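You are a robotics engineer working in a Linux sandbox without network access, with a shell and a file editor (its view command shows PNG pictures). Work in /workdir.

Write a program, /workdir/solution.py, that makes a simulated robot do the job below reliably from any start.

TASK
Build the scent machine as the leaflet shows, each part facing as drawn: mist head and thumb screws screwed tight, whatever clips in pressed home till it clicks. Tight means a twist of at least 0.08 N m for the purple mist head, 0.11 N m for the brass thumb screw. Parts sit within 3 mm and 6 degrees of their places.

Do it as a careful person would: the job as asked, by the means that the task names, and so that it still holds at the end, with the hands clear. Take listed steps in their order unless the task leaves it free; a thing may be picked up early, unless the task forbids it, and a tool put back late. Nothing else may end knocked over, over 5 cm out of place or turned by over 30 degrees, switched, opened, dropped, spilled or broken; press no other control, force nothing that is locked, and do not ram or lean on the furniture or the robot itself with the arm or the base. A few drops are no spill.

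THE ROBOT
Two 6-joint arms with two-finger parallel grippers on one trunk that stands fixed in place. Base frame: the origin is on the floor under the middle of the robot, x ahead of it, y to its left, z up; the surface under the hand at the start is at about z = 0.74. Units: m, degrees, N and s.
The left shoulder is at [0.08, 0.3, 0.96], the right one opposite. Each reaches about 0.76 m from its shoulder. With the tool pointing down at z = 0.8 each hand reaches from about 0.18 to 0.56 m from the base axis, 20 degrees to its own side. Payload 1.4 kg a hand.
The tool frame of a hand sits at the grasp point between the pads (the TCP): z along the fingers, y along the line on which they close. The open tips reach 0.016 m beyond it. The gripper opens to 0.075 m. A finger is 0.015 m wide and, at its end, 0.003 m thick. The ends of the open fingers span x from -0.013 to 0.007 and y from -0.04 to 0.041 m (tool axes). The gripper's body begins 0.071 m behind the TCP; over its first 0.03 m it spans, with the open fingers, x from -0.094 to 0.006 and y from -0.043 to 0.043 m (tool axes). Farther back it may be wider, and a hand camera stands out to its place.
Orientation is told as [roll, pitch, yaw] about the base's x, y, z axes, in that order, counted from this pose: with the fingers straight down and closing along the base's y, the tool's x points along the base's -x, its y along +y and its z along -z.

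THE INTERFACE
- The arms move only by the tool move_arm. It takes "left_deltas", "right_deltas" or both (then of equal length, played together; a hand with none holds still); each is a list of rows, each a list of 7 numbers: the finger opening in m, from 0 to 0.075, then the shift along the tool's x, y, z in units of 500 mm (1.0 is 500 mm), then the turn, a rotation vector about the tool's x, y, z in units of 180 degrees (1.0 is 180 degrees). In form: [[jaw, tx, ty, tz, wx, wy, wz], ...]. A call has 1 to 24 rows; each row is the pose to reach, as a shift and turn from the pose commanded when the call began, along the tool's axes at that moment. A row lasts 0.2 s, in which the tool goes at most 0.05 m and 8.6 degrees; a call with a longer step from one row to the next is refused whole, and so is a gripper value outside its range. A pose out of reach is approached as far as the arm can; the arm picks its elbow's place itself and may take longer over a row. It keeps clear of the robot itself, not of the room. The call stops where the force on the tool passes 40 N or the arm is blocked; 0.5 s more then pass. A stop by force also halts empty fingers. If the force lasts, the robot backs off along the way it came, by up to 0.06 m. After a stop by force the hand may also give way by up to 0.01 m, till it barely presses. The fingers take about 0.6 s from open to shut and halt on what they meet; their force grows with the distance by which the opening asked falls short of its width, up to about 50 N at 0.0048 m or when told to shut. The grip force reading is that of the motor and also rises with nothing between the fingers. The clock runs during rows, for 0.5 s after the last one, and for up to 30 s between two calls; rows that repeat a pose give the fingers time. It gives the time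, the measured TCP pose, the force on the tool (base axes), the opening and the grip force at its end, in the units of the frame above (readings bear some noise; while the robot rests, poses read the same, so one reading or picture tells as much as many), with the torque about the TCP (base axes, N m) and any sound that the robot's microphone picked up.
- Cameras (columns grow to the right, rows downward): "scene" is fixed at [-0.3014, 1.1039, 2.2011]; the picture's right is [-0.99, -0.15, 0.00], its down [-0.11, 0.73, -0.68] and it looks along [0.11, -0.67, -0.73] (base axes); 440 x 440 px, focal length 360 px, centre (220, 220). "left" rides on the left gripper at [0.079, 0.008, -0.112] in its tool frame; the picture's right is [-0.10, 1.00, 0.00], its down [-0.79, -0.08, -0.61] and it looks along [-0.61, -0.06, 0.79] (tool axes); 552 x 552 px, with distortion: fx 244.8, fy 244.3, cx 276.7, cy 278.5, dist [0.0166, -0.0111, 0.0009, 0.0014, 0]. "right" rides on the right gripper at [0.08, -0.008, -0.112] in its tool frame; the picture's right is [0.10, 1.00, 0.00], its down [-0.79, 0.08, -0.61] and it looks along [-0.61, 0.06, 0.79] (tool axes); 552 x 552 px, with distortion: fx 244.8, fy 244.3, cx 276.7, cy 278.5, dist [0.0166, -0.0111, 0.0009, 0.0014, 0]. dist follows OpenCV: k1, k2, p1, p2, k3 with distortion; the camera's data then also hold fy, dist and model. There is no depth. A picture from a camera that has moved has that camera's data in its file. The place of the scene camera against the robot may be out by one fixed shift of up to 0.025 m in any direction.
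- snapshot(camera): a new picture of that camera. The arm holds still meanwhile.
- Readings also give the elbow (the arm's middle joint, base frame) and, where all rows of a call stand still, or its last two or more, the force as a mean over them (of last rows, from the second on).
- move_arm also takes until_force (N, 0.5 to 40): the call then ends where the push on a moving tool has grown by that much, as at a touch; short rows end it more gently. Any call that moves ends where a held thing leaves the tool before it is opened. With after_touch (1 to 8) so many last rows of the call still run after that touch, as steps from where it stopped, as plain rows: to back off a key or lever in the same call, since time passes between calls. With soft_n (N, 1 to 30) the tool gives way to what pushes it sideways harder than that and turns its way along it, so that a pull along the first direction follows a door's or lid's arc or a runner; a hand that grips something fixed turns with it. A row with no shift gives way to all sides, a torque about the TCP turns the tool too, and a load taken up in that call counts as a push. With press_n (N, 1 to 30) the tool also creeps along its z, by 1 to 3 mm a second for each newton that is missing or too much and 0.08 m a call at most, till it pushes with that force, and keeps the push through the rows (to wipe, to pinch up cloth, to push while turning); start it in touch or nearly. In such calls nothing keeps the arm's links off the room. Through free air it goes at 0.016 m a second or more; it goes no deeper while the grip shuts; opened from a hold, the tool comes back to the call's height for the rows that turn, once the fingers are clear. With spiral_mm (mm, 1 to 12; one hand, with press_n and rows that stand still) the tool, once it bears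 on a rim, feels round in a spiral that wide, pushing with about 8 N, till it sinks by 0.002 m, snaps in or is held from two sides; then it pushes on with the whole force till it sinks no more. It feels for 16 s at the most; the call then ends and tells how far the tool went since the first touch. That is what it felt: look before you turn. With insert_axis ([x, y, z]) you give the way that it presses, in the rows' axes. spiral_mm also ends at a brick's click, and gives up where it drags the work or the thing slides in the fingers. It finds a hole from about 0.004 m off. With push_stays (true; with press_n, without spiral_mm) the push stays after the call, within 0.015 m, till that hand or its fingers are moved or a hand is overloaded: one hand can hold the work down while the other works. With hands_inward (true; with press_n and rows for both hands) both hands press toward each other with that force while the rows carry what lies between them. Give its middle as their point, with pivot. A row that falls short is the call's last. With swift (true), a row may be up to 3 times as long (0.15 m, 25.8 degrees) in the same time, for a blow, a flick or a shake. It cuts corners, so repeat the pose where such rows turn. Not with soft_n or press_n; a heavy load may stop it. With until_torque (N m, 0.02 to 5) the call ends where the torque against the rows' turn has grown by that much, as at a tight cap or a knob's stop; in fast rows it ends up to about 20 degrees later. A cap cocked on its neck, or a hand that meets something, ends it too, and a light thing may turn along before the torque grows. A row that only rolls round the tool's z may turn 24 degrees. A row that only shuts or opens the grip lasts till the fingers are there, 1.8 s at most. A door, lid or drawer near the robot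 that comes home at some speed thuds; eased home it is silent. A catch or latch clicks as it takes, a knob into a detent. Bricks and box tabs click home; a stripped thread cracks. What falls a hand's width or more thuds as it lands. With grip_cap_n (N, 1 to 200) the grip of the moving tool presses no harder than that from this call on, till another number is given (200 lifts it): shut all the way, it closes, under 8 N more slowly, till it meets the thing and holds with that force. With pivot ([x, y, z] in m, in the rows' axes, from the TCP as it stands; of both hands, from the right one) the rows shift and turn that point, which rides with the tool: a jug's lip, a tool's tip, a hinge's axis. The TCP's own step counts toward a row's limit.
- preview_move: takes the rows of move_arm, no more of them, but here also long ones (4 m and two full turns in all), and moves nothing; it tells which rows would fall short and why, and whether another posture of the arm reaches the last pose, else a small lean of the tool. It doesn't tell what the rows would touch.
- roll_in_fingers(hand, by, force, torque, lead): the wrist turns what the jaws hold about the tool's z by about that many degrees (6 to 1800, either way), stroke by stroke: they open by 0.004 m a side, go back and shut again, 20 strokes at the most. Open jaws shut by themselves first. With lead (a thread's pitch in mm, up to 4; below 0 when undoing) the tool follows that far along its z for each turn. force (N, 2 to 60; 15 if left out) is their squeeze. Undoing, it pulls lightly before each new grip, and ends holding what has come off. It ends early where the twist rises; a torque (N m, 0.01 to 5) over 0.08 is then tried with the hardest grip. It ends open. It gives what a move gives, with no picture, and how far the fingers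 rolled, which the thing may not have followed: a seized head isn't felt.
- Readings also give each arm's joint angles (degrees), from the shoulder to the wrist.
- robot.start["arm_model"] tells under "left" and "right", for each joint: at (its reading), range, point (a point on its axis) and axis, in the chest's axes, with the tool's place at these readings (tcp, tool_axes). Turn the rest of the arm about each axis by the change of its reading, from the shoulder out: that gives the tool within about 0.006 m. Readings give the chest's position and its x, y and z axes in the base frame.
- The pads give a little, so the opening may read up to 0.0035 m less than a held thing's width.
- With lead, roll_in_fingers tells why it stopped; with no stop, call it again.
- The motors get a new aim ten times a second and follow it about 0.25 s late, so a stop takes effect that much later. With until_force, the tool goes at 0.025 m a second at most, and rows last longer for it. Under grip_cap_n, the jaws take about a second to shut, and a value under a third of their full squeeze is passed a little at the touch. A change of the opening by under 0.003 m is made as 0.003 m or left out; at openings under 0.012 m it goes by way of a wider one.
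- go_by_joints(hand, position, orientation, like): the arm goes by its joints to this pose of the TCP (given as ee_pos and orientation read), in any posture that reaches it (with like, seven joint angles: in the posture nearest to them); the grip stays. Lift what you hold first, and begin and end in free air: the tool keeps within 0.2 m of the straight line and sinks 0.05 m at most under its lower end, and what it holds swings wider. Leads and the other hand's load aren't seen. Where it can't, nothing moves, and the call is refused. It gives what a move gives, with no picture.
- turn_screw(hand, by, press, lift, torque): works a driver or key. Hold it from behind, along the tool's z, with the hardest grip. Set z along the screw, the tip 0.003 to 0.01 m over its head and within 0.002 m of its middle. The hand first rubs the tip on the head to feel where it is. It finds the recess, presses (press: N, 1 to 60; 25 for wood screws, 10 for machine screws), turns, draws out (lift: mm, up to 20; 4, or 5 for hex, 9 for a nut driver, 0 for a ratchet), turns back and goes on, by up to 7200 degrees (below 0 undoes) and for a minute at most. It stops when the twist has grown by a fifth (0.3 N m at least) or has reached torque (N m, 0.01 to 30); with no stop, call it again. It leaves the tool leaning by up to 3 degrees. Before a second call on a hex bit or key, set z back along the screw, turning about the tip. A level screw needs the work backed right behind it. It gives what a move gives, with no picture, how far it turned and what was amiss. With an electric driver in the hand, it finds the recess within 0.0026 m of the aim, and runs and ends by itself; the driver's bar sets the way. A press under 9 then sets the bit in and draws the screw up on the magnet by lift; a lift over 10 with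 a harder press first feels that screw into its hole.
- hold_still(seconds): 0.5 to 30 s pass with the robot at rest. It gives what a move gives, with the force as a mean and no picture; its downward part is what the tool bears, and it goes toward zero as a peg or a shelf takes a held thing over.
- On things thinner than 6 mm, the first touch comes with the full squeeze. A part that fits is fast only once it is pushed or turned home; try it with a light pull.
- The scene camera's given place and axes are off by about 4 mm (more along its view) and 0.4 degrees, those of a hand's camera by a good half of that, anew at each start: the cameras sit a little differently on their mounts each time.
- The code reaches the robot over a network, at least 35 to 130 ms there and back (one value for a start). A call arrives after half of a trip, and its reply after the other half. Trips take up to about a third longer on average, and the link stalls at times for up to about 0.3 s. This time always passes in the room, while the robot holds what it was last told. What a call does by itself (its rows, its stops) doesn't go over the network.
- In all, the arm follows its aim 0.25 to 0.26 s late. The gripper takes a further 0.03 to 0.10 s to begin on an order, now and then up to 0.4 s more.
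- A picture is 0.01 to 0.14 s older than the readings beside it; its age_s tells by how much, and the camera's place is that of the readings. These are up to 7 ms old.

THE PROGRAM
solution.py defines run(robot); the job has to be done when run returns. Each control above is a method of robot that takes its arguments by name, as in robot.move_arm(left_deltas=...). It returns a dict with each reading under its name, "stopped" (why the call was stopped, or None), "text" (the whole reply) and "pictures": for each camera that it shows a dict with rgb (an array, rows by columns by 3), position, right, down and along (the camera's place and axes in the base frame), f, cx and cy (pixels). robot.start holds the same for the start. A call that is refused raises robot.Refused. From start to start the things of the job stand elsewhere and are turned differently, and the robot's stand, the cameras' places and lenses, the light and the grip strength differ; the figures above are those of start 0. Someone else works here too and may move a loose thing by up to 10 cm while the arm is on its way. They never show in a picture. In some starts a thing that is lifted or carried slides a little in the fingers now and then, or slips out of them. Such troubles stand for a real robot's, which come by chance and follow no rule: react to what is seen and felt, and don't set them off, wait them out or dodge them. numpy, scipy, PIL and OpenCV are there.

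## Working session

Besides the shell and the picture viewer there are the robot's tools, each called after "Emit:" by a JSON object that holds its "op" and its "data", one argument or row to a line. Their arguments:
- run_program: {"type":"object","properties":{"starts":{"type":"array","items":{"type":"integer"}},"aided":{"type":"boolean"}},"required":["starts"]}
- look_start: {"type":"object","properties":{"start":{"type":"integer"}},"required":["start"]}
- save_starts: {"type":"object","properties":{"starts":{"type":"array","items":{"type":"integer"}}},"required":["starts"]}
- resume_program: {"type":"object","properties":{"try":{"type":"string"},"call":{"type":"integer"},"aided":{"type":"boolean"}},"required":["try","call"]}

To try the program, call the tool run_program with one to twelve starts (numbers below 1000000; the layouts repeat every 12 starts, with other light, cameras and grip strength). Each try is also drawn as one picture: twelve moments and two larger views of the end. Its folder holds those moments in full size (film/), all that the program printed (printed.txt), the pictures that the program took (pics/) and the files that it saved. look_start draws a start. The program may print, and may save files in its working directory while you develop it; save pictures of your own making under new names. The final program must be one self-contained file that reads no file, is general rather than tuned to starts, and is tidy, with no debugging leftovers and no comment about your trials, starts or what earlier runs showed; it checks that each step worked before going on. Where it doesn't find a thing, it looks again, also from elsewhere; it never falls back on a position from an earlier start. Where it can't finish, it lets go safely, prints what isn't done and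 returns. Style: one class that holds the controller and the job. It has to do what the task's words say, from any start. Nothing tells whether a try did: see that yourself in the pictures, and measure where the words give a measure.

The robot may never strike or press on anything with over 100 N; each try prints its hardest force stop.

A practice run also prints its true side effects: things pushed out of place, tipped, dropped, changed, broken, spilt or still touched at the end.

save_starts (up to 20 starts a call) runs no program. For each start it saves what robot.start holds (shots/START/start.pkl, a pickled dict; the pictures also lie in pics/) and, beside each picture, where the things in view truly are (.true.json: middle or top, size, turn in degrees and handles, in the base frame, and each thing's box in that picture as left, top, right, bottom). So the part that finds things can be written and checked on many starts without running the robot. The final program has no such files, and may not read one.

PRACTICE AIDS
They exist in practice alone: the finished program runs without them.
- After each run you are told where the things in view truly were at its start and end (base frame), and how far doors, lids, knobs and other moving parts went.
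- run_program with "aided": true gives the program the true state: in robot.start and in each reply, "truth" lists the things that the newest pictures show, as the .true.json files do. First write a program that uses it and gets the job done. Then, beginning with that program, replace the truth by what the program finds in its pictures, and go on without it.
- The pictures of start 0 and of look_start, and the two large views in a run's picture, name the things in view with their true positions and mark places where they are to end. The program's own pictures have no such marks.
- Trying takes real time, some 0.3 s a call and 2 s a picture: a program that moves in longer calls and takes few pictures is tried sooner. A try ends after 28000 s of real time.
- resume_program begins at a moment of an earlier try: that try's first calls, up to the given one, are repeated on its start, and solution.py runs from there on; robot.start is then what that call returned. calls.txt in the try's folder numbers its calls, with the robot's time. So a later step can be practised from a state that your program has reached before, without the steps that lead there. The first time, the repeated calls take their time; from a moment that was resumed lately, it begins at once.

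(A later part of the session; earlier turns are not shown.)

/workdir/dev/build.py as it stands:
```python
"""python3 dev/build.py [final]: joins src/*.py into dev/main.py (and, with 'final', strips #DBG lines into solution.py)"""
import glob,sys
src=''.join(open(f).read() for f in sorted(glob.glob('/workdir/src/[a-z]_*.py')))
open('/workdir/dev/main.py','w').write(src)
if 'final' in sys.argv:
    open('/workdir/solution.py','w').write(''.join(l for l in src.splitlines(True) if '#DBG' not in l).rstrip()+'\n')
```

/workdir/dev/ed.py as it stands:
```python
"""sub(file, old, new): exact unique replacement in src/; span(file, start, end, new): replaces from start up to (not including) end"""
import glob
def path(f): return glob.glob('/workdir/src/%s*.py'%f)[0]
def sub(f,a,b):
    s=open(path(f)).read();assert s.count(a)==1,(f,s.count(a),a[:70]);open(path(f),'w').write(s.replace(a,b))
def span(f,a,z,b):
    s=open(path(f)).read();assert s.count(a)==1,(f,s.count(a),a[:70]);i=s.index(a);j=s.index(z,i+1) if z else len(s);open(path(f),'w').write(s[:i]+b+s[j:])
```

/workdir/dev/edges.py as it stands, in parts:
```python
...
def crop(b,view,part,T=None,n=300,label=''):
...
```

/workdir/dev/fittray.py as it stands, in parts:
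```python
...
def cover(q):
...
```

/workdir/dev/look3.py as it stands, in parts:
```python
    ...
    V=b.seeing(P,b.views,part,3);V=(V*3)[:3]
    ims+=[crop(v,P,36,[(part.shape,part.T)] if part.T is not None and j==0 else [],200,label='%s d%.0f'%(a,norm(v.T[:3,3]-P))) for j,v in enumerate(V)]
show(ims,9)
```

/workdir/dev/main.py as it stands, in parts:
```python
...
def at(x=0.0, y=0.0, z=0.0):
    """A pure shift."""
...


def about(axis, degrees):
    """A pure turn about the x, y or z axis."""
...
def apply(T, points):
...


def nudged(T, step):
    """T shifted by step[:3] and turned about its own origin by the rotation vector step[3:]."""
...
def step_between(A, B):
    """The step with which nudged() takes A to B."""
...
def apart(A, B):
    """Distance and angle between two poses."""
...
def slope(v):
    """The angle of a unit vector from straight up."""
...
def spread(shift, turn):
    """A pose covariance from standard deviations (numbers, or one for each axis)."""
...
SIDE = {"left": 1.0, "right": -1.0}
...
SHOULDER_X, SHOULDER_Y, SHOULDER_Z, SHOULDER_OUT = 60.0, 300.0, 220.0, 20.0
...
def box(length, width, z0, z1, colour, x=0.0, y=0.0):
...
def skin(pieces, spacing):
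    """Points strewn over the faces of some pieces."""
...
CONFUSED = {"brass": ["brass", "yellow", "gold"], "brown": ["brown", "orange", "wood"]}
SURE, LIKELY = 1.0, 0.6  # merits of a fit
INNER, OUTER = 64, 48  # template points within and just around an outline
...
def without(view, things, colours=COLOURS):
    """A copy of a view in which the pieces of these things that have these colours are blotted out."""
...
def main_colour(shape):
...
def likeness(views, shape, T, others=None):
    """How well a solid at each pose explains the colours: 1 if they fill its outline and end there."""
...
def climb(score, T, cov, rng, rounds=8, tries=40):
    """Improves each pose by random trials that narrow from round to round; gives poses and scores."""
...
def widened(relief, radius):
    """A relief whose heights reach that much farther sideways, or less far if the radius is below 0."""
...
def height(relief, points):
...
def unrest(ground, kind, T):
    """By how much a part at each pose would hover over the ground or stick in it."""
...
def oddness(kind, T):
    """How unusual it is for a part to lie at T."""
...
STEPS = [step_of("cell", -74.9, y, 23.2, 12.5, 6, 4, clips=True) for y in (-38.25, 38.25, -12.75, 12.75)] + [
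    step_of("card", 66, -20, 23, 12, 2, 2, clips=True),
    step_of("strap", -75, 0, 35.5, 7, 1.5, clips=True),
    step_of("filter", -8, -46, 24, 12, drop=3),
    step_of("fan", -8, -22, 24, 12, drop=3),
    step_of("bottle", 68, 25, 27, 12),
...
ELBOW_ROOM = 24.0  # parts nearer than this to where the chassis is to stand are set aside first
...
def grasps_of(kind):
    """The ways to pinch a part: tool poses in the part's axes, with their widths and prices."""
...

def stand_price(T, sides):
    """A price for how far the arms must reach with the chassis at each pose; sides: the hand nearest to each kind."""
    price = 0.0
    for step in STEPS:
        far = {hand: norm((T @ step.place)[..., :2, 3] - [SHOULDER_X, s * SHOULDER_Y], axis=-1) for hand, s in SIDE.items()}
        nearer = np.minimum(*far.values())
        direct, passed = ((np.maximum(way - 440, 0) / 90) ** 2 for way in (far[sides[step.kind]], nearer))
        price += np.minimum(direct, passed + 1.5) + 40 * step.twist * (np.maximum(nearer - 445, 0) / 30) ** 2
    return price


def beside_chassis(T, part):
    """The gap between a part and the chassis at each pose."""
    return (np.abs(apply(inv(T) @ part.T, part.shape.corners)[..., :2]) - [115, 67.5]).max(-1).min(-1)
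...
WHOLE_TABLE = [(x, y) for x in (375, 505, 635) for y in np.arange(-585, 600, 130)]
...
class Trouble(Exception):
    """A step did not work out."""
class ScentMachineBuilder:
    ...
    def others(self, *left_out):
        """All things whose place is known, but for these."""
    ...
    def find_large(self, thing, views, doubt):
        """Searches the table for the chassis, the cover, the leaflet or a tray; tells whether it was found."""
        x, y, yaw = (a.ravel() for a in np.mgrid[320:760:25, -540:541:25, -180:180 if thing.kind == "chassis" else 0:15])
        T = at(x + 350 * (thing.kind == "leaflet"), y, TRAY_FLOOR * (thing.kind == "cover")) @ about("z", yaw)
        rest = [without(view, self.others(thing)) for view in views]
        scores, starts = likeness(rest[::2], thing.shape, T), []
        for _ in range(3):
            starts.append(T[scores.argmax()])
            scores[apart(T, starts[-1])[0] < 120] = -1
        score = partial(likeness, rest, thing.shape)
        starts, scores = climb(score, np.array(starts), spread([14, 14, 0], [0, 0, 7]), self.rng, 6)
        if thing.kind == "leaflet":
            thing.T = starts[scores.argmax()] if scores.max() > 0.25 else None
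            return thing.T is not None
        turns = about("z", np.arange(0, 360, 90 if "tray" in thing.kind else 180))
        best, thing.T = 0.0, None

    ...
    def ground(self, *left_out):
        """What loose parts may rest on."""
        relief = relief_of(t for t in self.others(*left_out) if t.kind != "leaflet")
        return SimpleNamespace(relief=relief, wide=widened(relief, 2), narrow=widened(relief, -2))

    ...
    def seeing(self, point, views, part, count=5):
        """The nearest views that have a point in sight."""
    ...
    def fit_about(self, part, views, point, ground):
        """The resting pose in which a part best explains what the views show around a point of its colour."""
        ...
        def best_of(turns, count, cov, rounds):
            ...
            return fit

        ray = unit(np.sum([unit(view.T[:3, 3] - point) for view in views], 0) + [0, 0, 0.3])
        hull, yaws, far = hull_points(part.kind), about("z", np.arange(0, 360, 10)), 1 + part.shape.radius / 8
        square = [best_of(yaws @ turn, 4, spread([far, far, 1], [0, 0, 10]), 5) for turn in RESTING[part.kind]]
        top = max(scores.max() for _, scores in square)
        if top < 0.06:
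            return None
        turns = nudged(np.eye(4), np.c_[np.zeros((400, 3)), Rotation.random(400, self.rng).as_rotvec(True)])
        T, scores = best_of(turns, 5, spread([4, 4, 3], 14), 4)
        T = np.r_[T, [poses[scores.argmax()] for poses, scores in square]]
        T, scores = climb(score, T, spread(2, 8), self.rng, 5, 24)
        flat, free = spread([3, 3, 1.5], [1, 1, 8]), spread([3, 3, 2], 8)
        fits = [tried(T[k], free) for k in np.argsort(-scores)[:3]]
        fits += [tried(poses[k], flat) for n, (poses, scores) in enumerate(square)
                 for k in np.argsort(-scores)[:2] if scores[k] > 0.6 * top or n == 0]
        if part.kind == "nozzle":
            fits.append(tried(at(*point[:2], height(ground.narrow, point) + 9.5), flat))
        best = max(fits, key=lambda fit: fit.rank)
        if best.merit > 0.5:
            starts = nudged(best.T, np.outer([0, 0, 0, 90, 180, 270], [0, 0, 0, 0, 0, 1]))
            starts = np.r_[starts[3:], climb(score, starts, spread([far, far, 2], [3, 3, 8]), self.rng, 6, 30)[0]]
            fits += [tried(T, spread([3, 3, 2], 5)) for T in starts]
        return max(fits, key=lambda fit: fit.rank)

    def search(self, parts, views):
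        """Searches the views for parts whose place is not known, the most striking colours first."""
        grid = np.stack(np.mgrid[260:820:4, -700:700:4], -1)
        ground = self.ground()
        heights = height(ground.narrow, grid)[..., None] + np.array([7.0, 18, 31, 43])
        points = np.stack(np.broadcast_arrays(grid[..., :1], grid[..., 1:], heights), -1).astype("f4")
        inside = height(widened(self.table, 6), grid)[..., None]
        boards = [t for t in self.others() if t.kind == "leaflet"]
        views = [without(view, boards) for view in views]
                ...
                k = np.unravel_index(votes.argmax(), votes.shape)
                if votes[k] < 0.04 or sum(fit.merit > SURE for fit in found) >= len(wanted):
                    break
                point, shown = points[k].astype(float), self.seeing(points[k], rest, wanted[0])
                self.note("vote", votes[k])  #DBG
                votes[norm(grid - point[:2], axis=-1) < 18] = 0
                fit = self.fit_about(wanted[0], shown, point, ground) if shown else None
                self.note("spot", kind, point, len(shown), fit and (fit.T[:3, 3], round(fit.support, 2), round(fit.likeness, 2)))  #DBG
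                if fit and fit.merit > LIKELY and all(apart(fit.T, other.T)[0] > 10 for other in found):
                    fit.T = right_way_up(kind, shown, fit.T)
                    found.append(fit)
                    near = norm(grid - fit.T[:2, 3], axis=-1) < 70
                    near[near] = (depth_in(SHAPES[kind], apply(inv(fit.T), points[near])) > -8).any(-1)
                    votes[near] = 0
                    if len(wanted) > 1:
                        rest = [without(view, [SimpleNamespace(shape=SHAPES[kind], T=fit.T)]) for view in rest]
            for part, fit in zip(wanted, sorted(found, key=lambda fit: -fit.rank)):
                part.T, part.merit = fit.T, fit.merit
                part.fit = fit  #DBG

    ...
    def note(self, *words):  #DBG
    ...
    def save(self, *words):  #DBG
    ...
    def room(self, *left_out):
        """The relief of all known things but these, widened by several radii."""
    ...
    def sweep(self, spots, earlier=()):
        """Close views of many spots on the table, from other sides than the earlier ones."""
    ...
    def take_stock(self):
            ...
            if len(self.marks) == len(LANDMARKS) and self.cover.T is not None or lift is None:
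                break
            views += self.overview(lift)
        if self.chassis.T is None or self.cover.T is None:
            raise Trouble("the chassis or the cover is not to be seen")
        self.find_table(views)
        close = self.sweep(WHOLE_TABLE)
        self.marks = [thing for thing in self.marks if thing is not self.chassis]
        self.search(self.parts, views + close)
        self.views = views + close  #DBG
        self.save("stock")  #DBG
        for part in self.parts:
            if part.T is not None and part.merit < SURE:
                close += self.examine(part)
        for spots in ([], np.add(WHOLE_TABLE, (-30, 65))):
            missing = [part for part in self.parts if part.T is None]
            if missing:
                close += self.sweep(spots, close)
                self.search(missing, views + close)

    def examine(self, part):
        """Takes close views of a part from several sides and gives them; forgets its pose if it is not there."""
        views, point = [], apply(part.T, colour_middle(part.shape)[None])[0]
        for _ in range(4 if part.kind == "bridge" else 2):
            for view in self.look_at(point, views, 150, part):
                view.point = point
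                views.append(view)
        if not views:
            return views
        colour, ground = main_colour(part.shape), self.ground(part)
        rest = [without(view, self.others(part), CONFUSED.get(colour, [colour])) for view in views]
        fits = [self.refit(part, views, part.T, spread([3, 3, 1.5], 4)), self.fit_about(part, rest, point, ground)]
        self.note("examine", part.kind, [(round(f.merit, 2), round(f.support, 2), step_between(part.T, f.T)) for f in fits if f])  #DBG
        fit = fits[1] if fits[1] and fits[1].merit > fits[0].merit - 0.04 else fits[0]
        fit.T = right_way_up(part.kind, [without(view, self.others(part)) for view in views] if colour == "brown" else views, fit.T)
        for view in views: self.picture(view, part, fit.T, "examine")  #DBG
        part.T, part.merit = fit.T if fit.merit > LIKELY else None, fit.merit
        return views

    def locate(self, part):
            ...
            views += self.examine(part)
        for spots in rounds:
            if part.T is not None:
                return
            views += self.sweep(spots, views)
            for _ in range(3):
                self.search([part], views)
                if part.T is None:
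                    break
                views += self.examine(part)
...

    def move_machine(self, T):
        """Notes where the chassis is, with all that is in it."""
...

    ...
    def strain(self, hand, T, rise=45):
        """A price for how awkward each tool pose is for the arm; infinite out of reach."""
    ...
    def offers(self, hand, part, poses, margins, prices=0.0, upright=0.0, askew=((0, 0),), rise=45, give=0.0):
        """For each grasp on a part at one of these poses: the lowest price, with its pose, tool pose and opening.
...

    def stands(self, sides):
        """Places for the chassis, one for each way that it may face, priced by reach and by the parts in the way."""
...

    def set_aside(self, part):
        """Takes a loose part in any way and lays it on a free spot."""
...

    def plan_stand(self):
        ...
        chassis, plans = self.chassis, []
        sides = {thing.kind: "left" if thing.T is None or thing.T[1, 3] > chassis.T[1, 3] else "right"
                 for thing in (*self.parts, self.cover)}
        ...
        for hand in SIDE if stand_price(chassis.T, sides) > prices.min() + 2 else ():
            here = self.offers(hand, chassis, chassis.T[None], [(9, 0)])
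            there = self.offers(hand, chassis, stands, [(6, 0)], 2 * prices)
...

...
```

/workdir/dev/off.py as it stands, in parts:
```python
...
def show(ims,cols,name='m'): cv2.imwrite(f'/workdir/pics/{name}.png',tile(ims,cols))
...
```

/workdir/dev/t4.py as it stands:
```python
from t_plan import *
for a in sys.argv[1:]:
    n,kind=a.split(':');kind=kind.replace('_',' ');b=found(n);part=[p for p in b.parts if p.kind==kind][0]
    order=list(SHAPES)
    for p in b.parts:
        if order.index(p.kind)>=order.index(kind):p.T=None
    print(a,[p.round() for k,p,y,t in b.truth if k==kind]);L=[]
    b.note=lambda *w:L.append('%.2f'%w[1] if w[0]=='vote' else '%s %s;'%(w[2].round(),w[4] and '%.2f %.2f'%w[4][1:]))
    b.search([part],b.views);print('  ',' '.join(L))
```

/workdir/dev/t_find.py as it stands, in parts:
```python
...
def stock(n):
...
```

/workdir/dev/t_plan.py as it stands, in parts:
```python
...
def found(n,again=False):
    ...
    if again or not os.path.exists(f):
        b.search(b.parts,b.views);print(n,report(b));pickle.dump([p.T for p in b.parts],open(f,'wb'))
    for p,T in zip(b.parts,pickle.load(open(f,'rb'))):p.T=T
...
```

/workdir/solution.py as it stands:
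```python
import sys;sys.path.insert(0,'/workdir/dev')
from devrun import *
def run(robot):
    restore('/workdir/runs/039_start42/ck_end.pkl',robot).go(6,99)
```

View /workdir/pics/m.png

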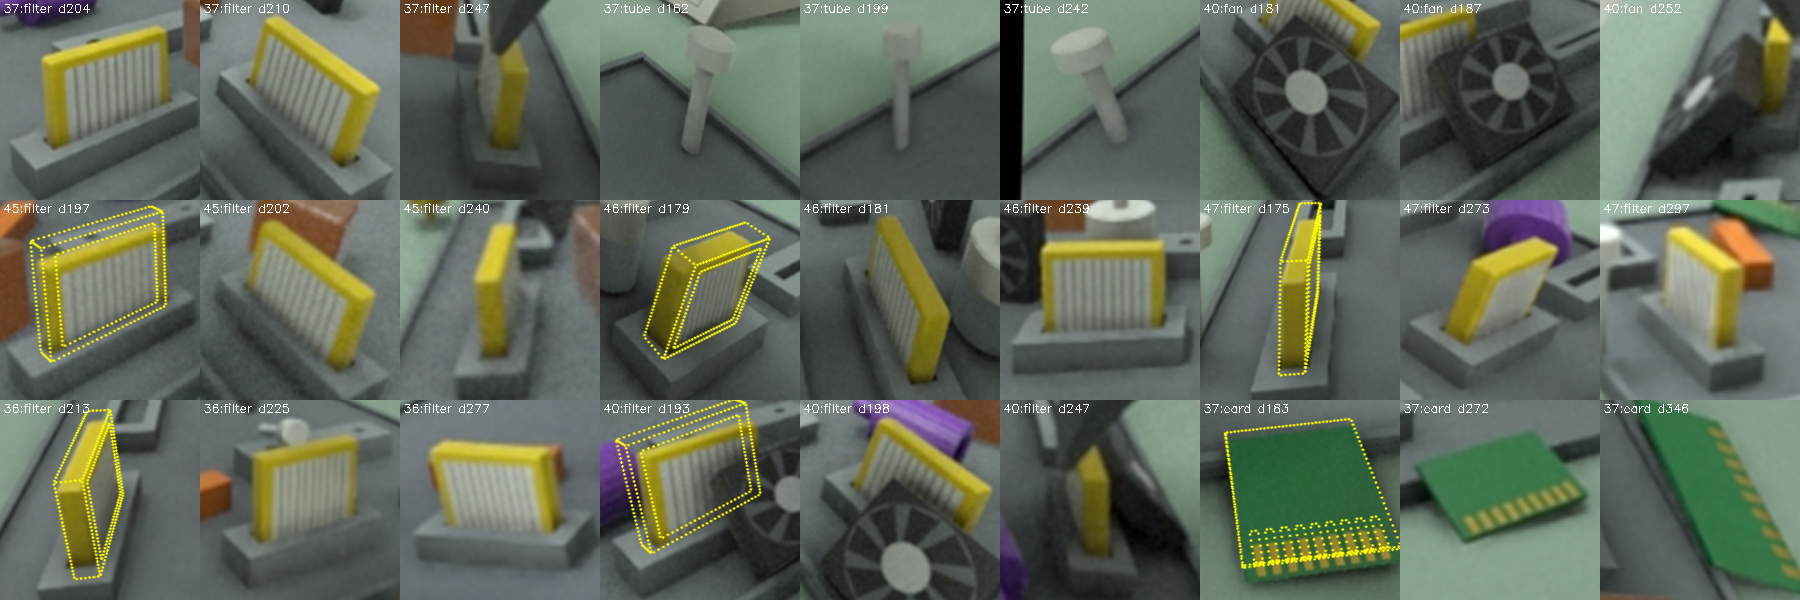

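```bash
cd /workdir/dev; python3 - <<'E'
from ed import *
sub('n','''            starts = nudged(best.T, np.outer([0, 0, 0, 90, 180, 270], [0, 0, 0, 0, 0, 1]))
            starts = np.r_[starts[3:], climb(score, starts, spread([far, far, 2], [3, 3, 8]), self.rng, 6, 30)[0]]
''','''            starts = nudged(best.T, np.outer([0, 0, 0, 90, 180, 270], [0, 0, 0, 0, 0, 1]))
            starts = np.r_[starts[3:], at(z=[-4, -8, -12]) @ best.T,
                           climb(score, starts, spread([far, far, 2], [3, 3, 8]), self.rng, 6, 30)[0]]
''')
sub('n','if best.merit > 0.5:','if best.merit > 0.4:')
sub('n','narrow=widened(relief, -2)','narrow=widened(relief, -3)')
E
python3 build.py; python3 t4.py 37:tube 40:fan 37:filter 36:filter 45:filter 46:filter 47:filter
```

```text
37:tube [array([ 668., -293.,   29.])]
   0.25 [ 676. -296.   43.] 0.54 0.13; 0.25 [ 524. -428.   18.] 0.39 0.06; 0.25 [ 656. -380.   43.] 0.26 0.06; 0.24 [ 524. -448.   18.] 0.23 0.07; 0.22 [500.  84.  18.] 0.23 0.18; 0.20 [ 512. -412.   31.] 0.37 0.09; 0.20 [ 448. -440.   18.] 0.46 0.09; 0.20 [584. 184. 126.] 0.34 0.08; 0.20 [ 444. -272.   18.] 0.19 0.10; 0.17 [452. 340.  18.] 0.20 0.11; 0.17 [ 816. -644.   43.] 0.10 0.09; 0.17 [ 444. -316.   18.] 0.24 0.08;
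40:fan [array([ 416., -397.,   23.])]
   0.50 [464. 260.  13.] 0.19 0.24; 0.43 [452. 360.  13.] 0.24 0.24; 0.39 [564. 360.  13.] 0.20 0.26; 0.38 [ 412. -416.   13.] 0.25 0.28; 0.36 [416. 360.  13.] 0.33 0.18; 0.36 [ 692. -364.    7.] 0.22 0.27; 0.35 [ 672. -256.   13.] 0.16 0.24; 0.35 [408. 116.  13.] 0.19 0.23; 0.34 [516. 112.  13.] 0.27 0.24; 0.34 [ 432. -508.    7.] 0.36 0.28; 0.33 [584. 360.  13.] 0.29 0.28; 0.33 [524. 360.  13.] 0.33 0.21;
37:filter [array([ 450., -378.,   28.])]
   0.51 [ 452. -380.   43.] 0.28 0.13; 0.35 [ 416. -500.   31.] 0.28 0.08; 0.34 [ 452. -360.   43.] 0.45 0.27; 0.23 [ 664. -452.   31.] 0.30 0.10; 0.19 [ 472. -376.   31.] 0.24 0.11; 0.15 [ 464. -396.   43.] 0.28 0.12; 0.14 [ 420. -480.   18.] 0.26 0.09; 0.13 [ 428. -516.   18.] None; 0.12 [ 684. -452.   18.] None; 0.12 [ 484. -408.   31.] 0.19 0.15; 0.11 [ 644. -452.   43.] 0.29 0.10; 0.11 [ 532. -440.    7.] 0.27 0.13;
36:filter [array([ 423., -441.,   28.])]
   0.44 [ 420. -436.   51.] 0.85 0.43;
45:filter [array([ 442., -377.,   28.])]
   0.44 [ 388. -256.   18.] 0.18 0.10; 0.40 [ 444. -368.   39.] 0.74 0.46;
46:filter [array([ 411., -374.,   28.])]
   0.43 [ 416. -384.   39.] 0.79 0.37;
47:filter [array([ 448., -226.,   28.])]
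   0.45 [ 452. -220.   39.] 0.81 0.48;
```

```bash
cd /workdir/dev; cat > t5.py <<'E'
from t_plan import *
ims=[]
for a in sys.argv[1:]:
    n,kind=a.split(':');kind=kind.replace('_',' ');b=found(n);part=[p for p in b.parts if p.kind==kind][0];part.T=None
    P=[p for k,p,y,t in b.truth if k==kind][0];col=main_colour(part.shape)
    rest=[without(v,b.others(),CONFUSED.get(col,[col])) for v in b.views]
    V=b.seeing(P,rest,part);g=b.ground();F=[]
    for i in range(12):
        f=b.fit_about(part,V,P+np.random.randn(3)*5,g)
        if f:F.append(f);print('%.2f/%.2f/%.0f'%(f.support,f.likeness,slope(f.T[:3,2])),end=' ')
    f=max(F,key=lambda f:f.rank);print('\n',a,f.T[:3,3],P,unrest(g,kind,f.T))
    ims+=[crop(v,P,36,[(part.shape,f.T)],200,label='%s d%.0f'%(a,norm(v.T[:3,3]-P))) for j,v in enumerate((V*5)[:5])]
show(ims,5)
E
python3 t5.py 40:fan 37:filter 37:tube
```

```text
0.48/0.28/87 0.48/0.30/133 0.28/0.24/2 0.54/0.28/47 0.55/0.28/47 0.28/0.27/90 0.54/0.32/48 0.29/0.27/1 0.30/0.28/90 0.60/0.26/89 0.28/0.27/90 0.22/0.22/1 
 40:fan [ 421.   -397.26   22.32] [ 416.39 -396.8    23.  ] 0.5462905635518744
0.51/0.07/0 0.44/0.27/119 0.36/0.08/2 0.42/0.24/71 0.43/0.25/144 0.33/0.12/1 0.40/0.24/46 0.42/0.23/150 0.31/0.12/1 0.42/0.27/144 0.42/0.27/118 0.52/0.07/0 
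 37:filter [ 451.14 -377.11   19.39] [ 449.54 -377.78   28.  ] 0.0
0.48/0.09/2 0.53/0.15/1 0.53/0.15/1 0.53/0.15/1 0.53/0.16/1 0.53/0.15/1 0.53/0.16/1 0.33/0.09/6 0.47/0.12/0 0.53/0.15/1 0.54/0.13/1 0.31/0.06/1 
 37:tube [ 671.8  -291.3    27.71] [ 667.58 -293.43   29.  ] 2.6512755451694225
```

View /workdir/pics/m.png

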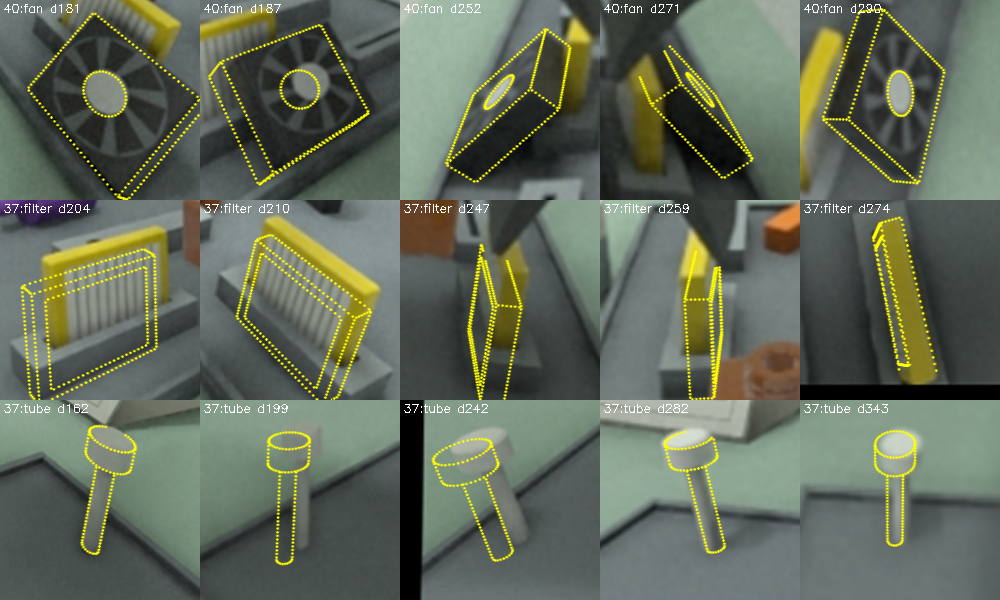

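```bash
cd /workdir/dev; ls -d ../runs/*_start37; python3 - <<'E'
from t_find import *
for n in range(36,48):
    b=stock(n);f=sorted(glob.glob(f'/workdir/runs/*_start{n}/ck_stock.pkl'))[-1]
    print(n,f.split('/')[3],[(k[:4],step_between(np.eye(4),t.T)[[0,1,5]].round().tolist() if t.T is not None else None) for k,t in b.large.items()][:4],[(k[:4],p[:2].round().tolist(),round(y)) for k,p,y,t in b.truth if 'tray' in k])
E
```

```text
../runs/012_start37
../runs/013_start37
36 013_start36 [('chas', [515.0, -114.0, 98.0]), ('cove', [574.0, 195.0, -89.0]), ('fitt', [523.0, -440.0, -89.0]), ('part', [503.0, 192.0, -89.0])] [('fitt', [523.0, -440.0], -90)]
37 013_start37 [('chas', [575.0, -81.0, 43.0]), ('cove', [626.0, 230.0, -91.0]), ('fitt', [556.0, 229.0, 89.0]), ('part', [556.0, 230.0, -91.0])] [('part', [557.0, 231.0], -90)]
38 013_start38 [('chas', [596.0, 12.0, -174.0]), ('cove', [634.0, 332.0, -90.0]), ('fitt', [563.0, -278.0, -90.0]), ('part', [562.0, 331.0, -91.0])] [('fitt', [562.0, -278.0], -90), ('part', [564.0, 332.0], -90)]
39 013_start39 [('chas', [542.0, -86.0, 163.0]), ('cove', [566.0, 200.0, -88.0]), ('fitt', [515.0, -394.0, -87.0]), ('part', [497.0, 199.0, -88.0])] []
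40 013_start40 [('chas', [547.0, -80.0, -163.0]), ('cove', [617.0, 232.0, -93.0]), ('fitt', [540.0, -380.0, -90.0]), ('part', [545.0, 235.0, -93.0])] []
41 013_start41 [('chas', [599.0, -103.0, -118.0]), ('cove', [611.0, 195.0, -89.0]), ('fitt', [541.0, -418.0, -89.0]), ('part', [541.0, 193.0, -89.0])] []
42 039_start42 [('chas', [522.0, 65.0, 173.0]), ('cove', [636.0, 370.0, -92.0]), ('fitt', [548.0, -235.0, -92.0]), ('part', [563.0, 374.0, -92.0])] [('fitt', [547.0, -236.0], -90), ('part', [566.0, 374.0], -90)]
43 039_start43 [('chas', [535.0, -4.0, -30.0]), ('cove', [624.0, 286.0, -90.0]), ('fitt', [581.0, -336.0, -88.0]), ('part', [552.0, 285.0, -90.0])] [('fitt', [581.0, -337.0], -88), ('part', [554.0, 286.0], -90)]
44 039_start44 [('chas', [501.0, 60.0, -92.0]), ('cove', [614.0, 360.0, -88.0]), ('fitt', [574.0, -285.0, -89.0]), ('part', [539.0, 356.0, -88.0])] [('part', [545.0, 358.0], -89)]
45 039_start45 [('chas', [523.0, -73.0, 109.0]), ('cove', [616.0, 231.0, -91.0]), ('fitt', [542.0, -378.0, -90.0]), ('part', [544.0, 230.0, -91.0])] [('fitt', [542.0, -378.0], -90), ('part', [547.0, 232.0], -90)]
46 039_start46 [('chas', [574.0, -55.0, -7.0]), ('cove', [584.0, 235.0, -90.0]), ('fitt', [511.0, -375.0, -90.0]), ('part', [513.0, 234.0, -90.0])] [('fitt', [511.0, -374.0], -90), ('part', [514.0, 236.0], -90), ('part', [711.0, 371.0], -90)]
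47 039_start47 [('chas', [583.0, 71.0, -117.0]), ('cove', [620.0, 383.0, -90.0]), ('fitt', [549.0, -225.0, -90.0]), ('part', [550.0, 384.0, -90.0])] [('part', [551.0, 383.0], -90)]
```

```bash
cd /workdir/dev; python3 - <<'E'
from ed import *
sub('n','''        scores, starts = likeness(rest[::2], thing.shape, T), []
''','''        scores, starts = likeness(rest[::2], thing.shape, T), []
        if thing.kind == "fittings tray" and self.cover.T is not None:
            scores[apart(T, self.cover.T)[0] < 200] = -1
''')
sub('n','''        turns = nudged(np.eye(4), np.c_[np.zeros((400, 3)), Rotation.random(400, self.rng).as_rotvec(True)])
        T, scores = best_of(turns, 5, spread([4, 4, 3], 14), 4)
''','''        turns = nudged(np.eye(4), np.c_[np.zeros((900, 3)), Rotation.random(900, self.rng).as_rotvec(True)])
        T, scores = best_of(turns, 8, spread([4, 4, 3], 14), 4)
''')
sub('n','for k in np.argsort(-scores)[:3]]','for k in np.argsort(-scores)[:4]]')
sub('n','def search(self, parts, views):','def search(self, parts, views, ruled_out):')
sub('n','''                if fit and fit.merit > LIKELY and all(apart(fit.T, other.T)[0] > 10 for other in found):
''','''                known = [other.T for other in found] + [T for what, T in ruled_out if what == kind]
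                if fit and fit.merit > POSSIBLE and all(apart(fit.T, T)[0] > 10 for T in known):
''')
sub('n','''                    found.append(fit)
                    near = norm(grid - fit.T[:2, 3], axis=-1) < 70
''','''                    found.append(fit)
                    near = (norm(grid - fit.T[:2, 3], axis=-1) < 70) & (fit.merit > LIKELY)
''')
sub('n','if len(wanted) > 1:','if len(wanted) > 1 and fit.merit > LIKELY:')
sub('d','SURE, LIKELY = 1.0, 0.6','SURE, LIKELY, POSSIBLE = 1.0, 0.6, 0.45') if 0 else sub('c','SURE, LIKELY = 1.0, 0.6','SURE, LIKELY, POSSIBLE = 1.0, 0.6, 0.45')
span('p','        self.search(self.parts, views + close)','    def examine(','''        self.views = views + close  #DBG
        self.save("stock")  #DBG
        self.hunt(self.parts, views, close, SURE)
        if any(part.T is None for part in self.parts):
            close += self.sweep(np.add(WHOLE_TABLE, (-30, 65)), close)
            self.hunt(self.parts, views, close, SURE)

    def hunt(self, parts, views, close, sure):
        """Searches for those parts that are missing, and adds close views of each find that is not that sure."""
        ruled_out = []
        for _ in range(3):
            missing = [part for part in parts if part.T is None]
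            if missing:
                self.search(missing, [*views, *close], ruled_out)
            doubtful = [(part, part.T) for part in missing if part.T is not None and part.merit < sure]
            for part, T in doubtful:
                close += self.examine(part)
                ruled_out += [(part.kind, T)] * (part.T is None)
            if not doubtful:
                return

''')
sub('p','''        fit = fits[1] if fits[1] and fits[1].merit > fits[0].merit - 0.04 else fits[0]
''','''        fit = fits[1] if fits[1] and fits[1].rank > fits[0].merit - oddness(part.kind, fits[0].T) - 0.04 else fits[0]
''')
span('p','''        for spots in rounds:''','    def move_machine','''        for spots in rounds:
            if part.T is None:
                views += self.sweep(spots, views)
                self.hunt([part], [], views, np.inf)
        if part.T is None:
            raise Trouble("the %s is not to be found" % part.kind)

''')
span('q','    def stands(self, sides):','    def set_aside(','''    def stand_price(self, T):
        """A price for how far the arms must reach with the chassis at each pose, and how the cover gets onto it."""
        price, covering = 0.0, np.full(len(T), 40.0)
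        for step, part in zip((step for step in STEPS if step.kind != "cover"), self.parts):
            far = {hand: norm((T @ step.place)[:, :2, 3] - [SHOULDER_X, s * SHOULDER_Y], axis=1) for hand, s in SIDE.items()}
            side, nearer = "left" if part.T is None or part.T[1, 3] > self.chassis.T[1, 3] else "right", np.minimum(*far.values())
            direct, passed = ((np.maximum(way - 440, 0) / 90) ** 2 for way in (far[side], nearer))
            price += np.minimum(direct, passed + 1.5) + 40 * step.twist * (np.maximum(nearer - 445, 0) / 30) ** 2
        grasps, step = grasps_of("cover"), next(step for step in STEPS if step.kind == "cover")
        for hand, g in product(SIDE, np.flatnonzero(grasps.prices % 0.5 == 0)):
            first = grasps.prices[g] + self.strain(hand, self.cover.T @ grasps.poses[g])
            if first < 2:
                tool = T @ step.place @ grasps.poses[g]
                covering = np.minimum(covering, first + self.strain(hand, tool, step.rim + 45) + slope(-tool[:, :3, 2]) / 45)
        return price + covering

    def stands(self):
        """Places for the chassis, one for each way that it may face, priced by reach and by the parts in the way."""
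        x, y = np.mgrid[370:560:10, -200:201:10].reshape(2, -1)
        taken, inland = self.room(self.chassis, *self.parts)[12], distance_transform_edt(self.table)
        rim, best = skin([box(230, 135, 0, 0.1, None)], 20), []
        for yaw in range(-180, 180, 15):
            T = at(x, y) @ about("z", yaw)
            edge = height(inland, apply(T, rim)).min(1)
            free = (height(taken, apply(T, rim)).max(1) == 0) & (edge > 8)
            if free.any():
                T, price = T[free], self.stand_price(T[free]) + np.maximum(2 - edge[free] / 25, 0)
                for part in self.others(*self.large.values()):
                    price += np.interp(beside_chassis(T, part), (ELBOW_ROOM, ELBOW_ROOM + 1, 70), (5, 1.5, 0))
                best.append((T[price.argmin()], price.min()))
        return map(np.array, zip(*best, (self.chassis.T, 1e3)))

''')
span('q','''        sides = {thing.kind''','''            here = self.offers(hand, chassis''','''        stands, prices = self.stands()
        self.note("stand", self.stand_price(chassis.T[None]), prices.min())  #DBG
        for hand in SIDE if self.stand_price(chassis.T[None])[0] > prices.min() + 2 else ():
''')
span('f','def stand_price(','def beside_chassis','')
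E
sed -i 's/b.search(b.parts,b.views)/b.search(b.parts,b.views,[])/; s/b.search(\[part\],b.views)/b.search([part],b.views,[])/' t_find.py t_plan.py t4.py
python3 build.py; (python3 t_plan.py 36 38 39 40 41 > /tmp/a.txt 2>&1 &) ; python3 t_plan.py 42 43 44 45 46 47; sleep 3; cat /tmp/a.txt; python3 st.py 039 'card' | cut -c1-200 | head -30
```

```text
42 stand 41 [440.  30.  90.] aside ['card'] cell 8.1H cell 3.3 cell 4.5 cell 7.7H card 8.3H stra 5.2 filt 0.8 fan 1.8 bott 2.0 pump 1.4 tube 1.1 brid 8.4 mist 4.6H cove 13.3DOWN scre 5.3 scre 3.8 whee 1.2 nozz 2.7 (36s)
43 stand 46 [440.  20.  90.] aside ['cell'] cell 3.0 cell 7.2 cell 2.1 cell 13.4DOWN card 11.1H stra 6.9 filt 3.6 fan 2.8 bott 2.0 pump 3.1 tube 1.1 brid 1.4 mist 4.0 cove 13.3DOWN scre 0.4 scre 4.2 whee 0.5 nozz 0.7 (28s)
44 stand 32 [430.  70.  90.] aside [] cell 3.3 cell 4.5 cell 2.0 cell 7.8H card 11.5H stra 3.5 filt 1.5 fan 1.7 bott 1.9 pump 0.7 tube 1.7 brid 6.3 mist 5.2H cove 13.3DOWN scre 3.0 scre 3.9 whee 0.9 nozz 0.4 (20s)
45 stand 32 [ 430. -100.  -90.] aside [] cell 3.0 cell 4.4 cell 4.3 cell 6.1 card 18.7DOWN stra 5.4 filt 0.0 fan 3.0 bott 0.1 pump 3.1 tube 0.3 brid 1.5 mist 7.0H cove 3.4 scre 0.5 scre 0.4 whee 2.8 nozz 8.5 (18s)
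46 stand 17 [400. -90. -90.] aside [] cell 5.8 cell 7.4H cell 4.1 cell 4.1 card 12.8H stra 4.1 filt 0.0 fan 0.6 bott 0.1 pump 0.6 tube 1.9 brid 2.0 mist 5.9H cove 2.5 scre 3.1 scre 0.4 whee 1.7 nozz 4.0 (18s)
47 stand 28 [430.  40.  90.] aside [] cell 2.7 cell 2.7 cell 9.3H cell 7.7H card 14.0DOWN stra 4.2 filt 0.9 fan 6.4H bott 1.9 pump 1.6 tube 1.1 brid 1.2 mist 4.5 cove 13.3DOWN scre 0.4 scre 3.8 whee 0.4 nozz 0.4 (21s)
36 stand 12 [ 390. -100.  -90.] aside [] cell 1.6 cell 3.6 cell 2.2 cell 4.4 card 11.8H stra 4.9 filt 0.0 fan 0.7 bott 1.2 pump 2.5 tube 3.8 brid 0.7 mist 3.7 cove 2.5 scre 3.9 scre 0.4 whee 1.1 nozz 2.7 (22s)
38 stand 49 [450.  70.  90.] aside ['wheel'] cell 6.4H cell 6.3 cell 7.1H cell 15.0H card 7.1H stra 3.6 filt 1.5 fan 2.4 bott 1.9 pump 1.1 tube 9.0H brid 4.6H mist 9.7H cove 13.3DOWN scre 5.3H scre 4.9 whee 0.4 nozz 0.4 (30s)
39 stand 15 [ 400. -100.  -90.] aside [] cell 2.0 cell 8.8 cell 5.3 cell 6.3H card 12.6H stra 3.6 filt 0.0 fan 10.7H bott 0.4 pump 3.1 tube 0.3 brid 3.0 mist 3.8 cove 2.2 scre 0.4 scre 0.4 whee 1.2 nozz 0.4 (18s)
40 stand 24 [ 420. -120.  -90.] aside [] cell 2.6 cell 5.9 cell 1.7 cell 6.9 card 12.7H stra 4.2 filt 0.0 fan MISSING bott 0.1 pump 3.1 tube 0.3 brid 5.9 mist 5.0 cove 3.4 scre 1.0 scre 10.9H whee 2.3 nozz 4.7 (17s)
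41 stand 35 [ 430. -140.  -90.] aside ['mist head'] cell 7.4H cell 1.7 cell 2.5 cell 6.8H card 14.8DOWN stra 5.2 filt 0.0 fan 1.4 bott 0.9 pump 4.2 tube 1.1 brid 0.7 mist 6.5 cove 4.5 scre 4.7 scre 3.2 whee 2.7 nozz 0.6 (16s)
== 039_start42 done ['0'] ['5']
 s #94  spot card [392. -84. 7.] 5 (([388.29, -90.09, 10.7 ]), 0.49, 0.33)
 s #94  spot card [388. -56. 31.] 5 (([394.71, -86.18, 6.39]), 0.24, 0.2)
 s #94  spot card [ 408. -112. 31.] 5 (([387.68, -90.35, 7.53]), 0.33, 0.3)
 s #94  spot card [372. -68. 18.] 5 (([387.58, -85.47, 5.83]), 0.38, 0.25)
 s #94  spot card [408. -60. 18.] 5 (([387.58, -88.2 , 5.66]), 0.4, 0.25)
 s #94  spot card [ 408. -172. 43.] 5 (([ 407.98, -160.58, 30.25]), 0.28, 0.17)
 s #99  examine card [(0.74, 0.55, ([ 0.96, 2.58, -2.21, 4.76, 4.37, 2.41])), (0.78, 0.48, ([ 4.12, 3.5 , -2.77, -27.95, -6.81, 168.62]))]
 s4 #387  STEP 4 card
 s4 #392  examine card [(1.31, 0.87, ([ -2.07, -1.61, -0.15, 4.71, -11.69, 10.08])), (1.12, 0.75, ([ -3.83, -2.25, -0.01, 5.2 , -11.43, 10.41]))]
 s4 #392  plan card 8.06 right left 50.00 [ 0. 11.01 -9.4 ] tilts 13.98 105.00 [inf, 103.0, inf, 102.9, 10.9, 8.1]
 s4 #394  before card 1.45 0.95 [-0.58 0.59 0.5 -0.14 0.57 -0.14]
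 s4 #400  held card 0.56 0.28 [-0.31 0.12 -0.54 -0.51 0.74 0.93] slid 1.44 [ 3.8 0.17 0.64 -0.87 2.38 0.53]
 s4 #404  held card 1.36 0.88 [-0.29 -0.01 0.11 -0.84 -0.15 -0.1 ] slid 1.36
 s4 #406  before card 0.80 0.47 [ 0.9 1.87 -0.57 2.95 0.46 -1.48]
 s4 #415  held card 0.57 0.39 [ 1.16 -0.34 -1.36 0.23 5.13 0.03] slid 0.76 [-1.37 0.57 6.2 -2.15 0.85 -1.1 ]
 s4 #418  held card 0.81 0.49 [-0.12 -0.04 0.24 -0.18 0.39 -0.23] slid 0.94 [ 0.45 -0.02 1.24 -0.09 -3.34 -0.34]
 s4 #420  held card 0.91 0.61 [ 0.37 0.09 -0.6 -0.09 -0.53 -0.17] slid 0.92
 s4 #423  held card 0.85 0.60 [ 0.08 0.02 -0.21 -0.08 -0.43 0. ] slid 0.85
 s4 #423  TRUE(ch) card [ 66.61 -23.17 39. ] yaw 0 tilt 0.0
 s4 #432  is_in card 0.81 0.55 [ 0.06 0.12 3. -0.57 0.6 -0.37]
 s4 #432  TRUE(ch) card [ 65.61 -23.15 27. ] yaw 0 tilt 1.0
 s4 #432  DONE 4 card
== 039_start43 done ['0'] ['0']
 s #96  spot card [ 532. -184. 7.] 5 (([ 533.17, -179.75, 8.53]), 0.65, 0.67)
== 039_start44 done ['0'] ['3']
 s #99  spot card [ 444. -108. 7.] 5 (([ 445.51, -113.51, 9.58]), 0.58, 0.58)
 s #99  spot card [ 420. -140. 31.] 5 (([ 445.37, -112.79, 7.65]), 0.79, 0.6)
 s #99  spot card [ 440. -148. 18.] 5 (([ 443.88, -117.69, 6.95]), 0.47, 0.48)
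 s #99  spot card [460. -84. 7.] 5 (([ 446.12, -112.93, 7.99]), 0.59, 0.48)Traceback (most recent call last):
  File "<stdin>", line 24, in <module>
  File "/workdir/dev/ed.py", line 5, in sub
    s=open(path(f)).read();assert s.count(a)==1,(f,s.count(a),a[:70]);open(path(f),'w').write(s.replace(a,b))
                                  ^^^^^^^^^^^^^
AssertionError: ('c', 0, 'SURE, LIKELY = 1.0, 0.6')
```

```bash
cd /workdir/dev; python3 - <<'E'
from ed import *
sub('d','SURE, LIKELY = 1.0, 0.6','SURE, LIKELY, POSSIBLE = 1.0, 0.6, 0.45')
span('p','        self.search(self.parts, views + close)','    def examine(','''        self.views = views + close  #DBG
        self.save("stock")  #DBG
        self.hunt(self.parts, views, close, SURE)
        if any(part.T is None for part in self.parts):
            close += self.sweep(np.add(WHOLE_TABLE, (-30, 65)), close)
            self.hunt(self.parts, views, close, SURE)

    def hunt(self, parts, views, close, sure):
        """Searches for those parts that are missing, and adds close views of each find that is not that sure."""
        ruled_out = []
        for _ in range(3):
            missing = [part for part in parts if part.T is None]
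            if missing:
                self.search(missing, [*views, *close], ruled_out)
            doubtful = [(part, part.T) for part in missing if part.T is not None and part.merit < sure]
            for part, T in doubtful:
                close += self.examine(part)
                ruled_out += [(part.kind, T)] * (part.T is None)
            if not doubtful:
                return

''')
sub('p','''        fit = fits[1] if fits[1] and fits[1].merit > fits[0].merit - 0.04 else fits[0]
''','''        fit = fits[1] if fits[1] and fits[1].rank > fits[0].merit - oddness(part.kind, fits[0].T) - 0.04 else fits[0]
''')
span('p','''        for spots in rounds:''','    def move_machine','''        for spots in rounds:
            if part.T is None:
                views += self.sweep(spots, views)
                self.hunt([part], [], views, np.inf)
        if part.T is None:
            raise Trouble("the %s is not to be found" % part.kind)

''')
span('q','    def stands(self, sides):','    def set_aside(','''    def stand_price(self, T):
        """A price for how far the arms must reach with the chassis at each pose, and how the cover gets onto it."""
        price, covering = 0.0, np.full(len(T), 40.0)
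        for step, part in zip((step for step in STEPS if step.kind != "cover"), self.parts):
            far = {hand: norm((T @ step.place)[:, :2, 3] - [SHOULDER_X, s * SHOULDER_Y], axis=1) for hand, s in SIDE.items()}
            side, nearer = "left" if part.T is None or part.T[1, 3] > self.chassis.T[1, 3] else "right", np.minimum(*far.values())
            direct, passed = ((np.maximum(way - 440, 0) / 90) ** 2 for way in (far[side], nearer))
            price += np.minimum(direct, passed + 1.5) + 40 * step.twist * (np.maximum(nearer - 445, 0) / 30) ** 2
        grasps, step = grasps_of("cover"), next(step for step in STEPS if step.kind == "cover")
        for hand, g in product(SIDE, np.flatnonzero(grasps.prices % 0.5 == 0)):
            first = grasps.prices[g] + self.strain(hand, self.cover.T @ grasps.poses[g])
            if first < 2:
                tool = T @ step.place @ grasps.poses[g]
                covering = np.minimum(covering, first + self.strain(hand, tool, step.rim + 45) + slope(-tool[:, :3, 2]) / 45)
        return price + covering

    def stands(self):
        """Places for the chassis, one for each way that it may face, priced by reach and by the parts in the way."""
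        x, y = np.mgrid[370:560:10, -200:201:10].reshape(2, -1)
        taken, inland = self.room(self.chassis, *self.parts)[12], distance_transform_edt(self.table)
        rim, best = skin([box(230, 135, 0, 0.1, None)], 20), []
        for yaw in range(-180, 180, 15):
            T = at(x, y) @ about("z", yaw)
            edge = height(inland, apply(T, rim)).min(1)
            free = (height(taken, apply(T, rim)).max(1) == 0) & (edge > 8)
            if free.any():
                T, price = T[free], self.stand_price(T[free]) + np.maximum(2 - edge[free] / 25, 0)
                for part in self.others(*self.large.values()):
                    price += np.interp(beside_chassis(T, part), (ELBOW_ROOM, ELBOW_ROOM + 1, 70), (5, 1.5, 0))
                best.append((T[price.argmin()], price.min()))
        return map(np.array, zip(*best, (self.chassis.T, 1e3)))

''')
span('q','''        sides = {thing.kind''','''            here = self.offers(hand, chassis''','''        stands, prices = self.stands()
        self.note("stand", self.stand_price(chassis.T[None]), prices.min())  #DBG
        for hand in SIDE if self.stand_price(chassis.T[None])[0] > prices.min() + 2 else ():
''')
span('f','def stand_price(','def beside_chassis','')
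E
sed -n '/STEP 4 card/,/DONE 4/p' ../runs/039_start42/log.txt | grep -v snap\ # | tail -22 | cut -c1-220
python3 build.py; (python3 t_plan.py 36 38 39 40 41 > /tmp/a.txt 2>&1 &) ; python3 t_plan.py 42 43 44 45 46 47; sleep 3; cat /tmp/a.txt
```

```text
  held card 0.91 0.61 [ 0.37  0.09 -0.6  -0.09 -0.53 -0.17] slid 0.92 
#421 t778 move_arm l {'left_deltas': 2} F[-0.9, 0.2, 0.3] w49.0 g42 
#422 t779 move_arm l {'left_deltas': 1} F[-4.3, 2.5, 0.0] w49.0 g42 
  settled [-0.21  0.21  0.13 -0.19  0.03  0.06]
  register 1 0.85 1448.32 [-0.09  0.13  0.46 -0.04 -0.02 -0.02]
  held card 0.85 0.60 [ 0.08  0.02 -0.21 -0.08 -0.43  0.  ] slid 0.85 
  settled [ 0.23 -0.07 -0.77 -0.16  0.14 -0.1 ]
  TRUE(ch) card [ 66.61 -23.17  39.  ] yaw 0 tilt 0.0
#424 t781 move_arm l {'left_deltas': 6, 'press_n': 4} F[-1.1, 0.1, 3.4] w49.0 g41 
  lift [ 0.68 -1.19  8.75]
#425 t785 move_arm l {'left_deltas': 6, 'press_n': 6, 'spiral_mm': 5} F[1.4, -1.3, -0.1] w49.0 g42 the left went: [-0.0002, 0.0004, -0.0043] | heard: snap | stopped in row 6 (left hand): it sank and bears again, or is he
  lift [-0.82 -1.65  3.76]
#426 t786 go_by_joints l {} F[0.9, -0.4, -0.1] w49.0 g41 
#427 t788 move_arm l {'left_deltas': 2} F[1.1, -0.9, 0.6] w58.0 g0 
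#428 t789 move_arm l {'left_deltas': 5} F[-0.7, 0.2, -1.1] w58.0 g0 
#429 t792 move_arm l {'left_deltas': 8} F[4.6, -3.1, -0.6] w75.0 g0 
  register 3 0.82 1655.10 [ 0.21 -1.76  1.7  -0.34 -0.25 -0.06]
#431 t795 move_arm l {'left_deltas': 15} F[1.5, -0.3, -0.5] w75.0 g0 
  register 3 0.87 851.94 [ 0.61  0.49  0.27 -0.28  0.08  0.02]
  is_in card 0.81 0.55 [ 0.06  0.12  3.   -0.57  0.6  -0.37]
  TRUE(ch) card [ 65.61 -23.15  27.  ] yaw 0 tilt 1.0
  DONE 4 card
42 stand 121 [440.  30.  90.] aside ['card'] cell 8.1H cell 3.3 cell 4.5 cell 7.7H card 8.3H stra 5.2 filt 0.8 fan 1.8 bott 2.0 pump 1.4 tube 1.1 brid 8.4 mist 4.6H cove 13.3DOWN scre 5.3 scre 3.8 whee 1.2 nozz 2.7 (35s)
43 stand 126 [440.  20.  90.] aside ['cell'] cell 3.0 cell 7.2 cell 2.1 cell 13.4DOWN card 11.1H stra 6.9 filt 3.6 fan 2.8 bott 2.0 pump 3.1 tube 1.1 brid 1.4 mist 4.0 cove 13.3DOWN scre 0.4 scre 4.2 whee 0.5 nozz 0.7 (27s)
44 stand 112 [430.  70.  90.] aside [] cell 3.3 cell 4.5 cell 2.0 cell 7.8H card 11.5H stra 3.5 filt 1.5 fan 1.7 bott 1.9 pump 0.7 tube 1.7 brid 6.3 mist 5.2H cove 13.3DOWN scre 3.0 scre 3.9 whee 0.9 nozz 0.4 (19s)
45 stand 109 [ 430. -100.  -90.] aside [] cell 3.0 cell 4.4 cell 4.3 cell 6.1 card 18.7DOWN stra 5.4 filt 0.0 fan 3.0 bott 0.1 pump 3.1 tube 0.3 brid 1.5 mist 7.0H cove 3.4 scre 0.5 scre 0.4 whee 2.8 nozz 8.5 (16s)
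46 stand 95 [400. -90. -90.] aside [] cell 5.8 cell 7.4H cell 4.1 cell 4.1 card 12.8H stra 4.1 filt 0.0 fan 0.6 bott 0.1 pump 0.6 tube 1.9 brid 2.0 mist 5.9H cove 2.5 scre 3.1 scre 0.4 whee 1.7 nozz 4.0 (17s)
47 stand 108 [430.  40.  90.] aside [] cell 2.7 cell 2.7 cell 9.3H cell 7.7H card 14.0DOWN stra 4.2 filt 0.9 fan 6.4H bott 1.9 pump 1.6 tube 1.1 brid 1.2 mist 4.5 cove 13.3DOWN scre 0.4 scre 3.8 whee 0.4 nozz 0.4 (20s)
36 stand 91 [ 390. -100.  -90.] aside [] cell 1.6 cell 3.6 cell 2.2 cell 4.4 card 11.8H stra 4.9 filt 0.0 fan 0.7 bott 1.2 pump 2.5 tube 3.8 brid 0.7 mist 3.7 cove 2.5 scre 3.9 scre 0.4 whee 1.1 nozz 2.7 (21s)
38 stand 129 [450.  70.  90.] aside ['wheel'] cell 6.4H cell 6.3 cell 7.1H cell 15.0H card 7.1H stra 3.6 filt 1.5 fan 2.4 bott 1.9 pump 1.1 tube 9.0H brid 4.6H mist 9.7H cove 13.3DOWN scre 5.3H scre 4.9 whee 0.4 nozz 0.4 (28s)
39 stand 93 [ 400. -100.  -90.] aside [] cell 2.0 cell 8.8 cell 5.3 cell 6.3H card 12.6H stra 3.6 filt 0.0 fan 10.7H bott 0.4 pump 3.1 tube 0.3 brid 3.0 mist 3.8 cove 2.2 scre 0.4 scre 0.4 whee 1.2 nozz 0.4 (16s)
40 stand 101 [ 420. -120.  -90.] aside [] cell 2.6 cell 5.9 cell 1.7 cell 6.9 card 12.7H stra 4.2 filt 0.0 fan MISSING bott 0.1 pump 3.1 tube 0.3 brid 5.9 mist 5.0 cove 3.4 scre 1.0 scre 10.9H whee 2.3 nozz 4.7 (16s)
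41 stand 112 [ 430. -140.  -90.] aside ['mist head'] cell 7.4H cell 1.7 cell 2.5 cell 6.8H card 14.8DOWN stra 5.2 filt 0.0 fan 1.4 bott 0.9 pump 4.2 tube 1.1 brid 0.7 mist 6.5 cove 4.5 scre 4.7 scre 3.2 whee 2.7 nozz 0.6 (15s)
```

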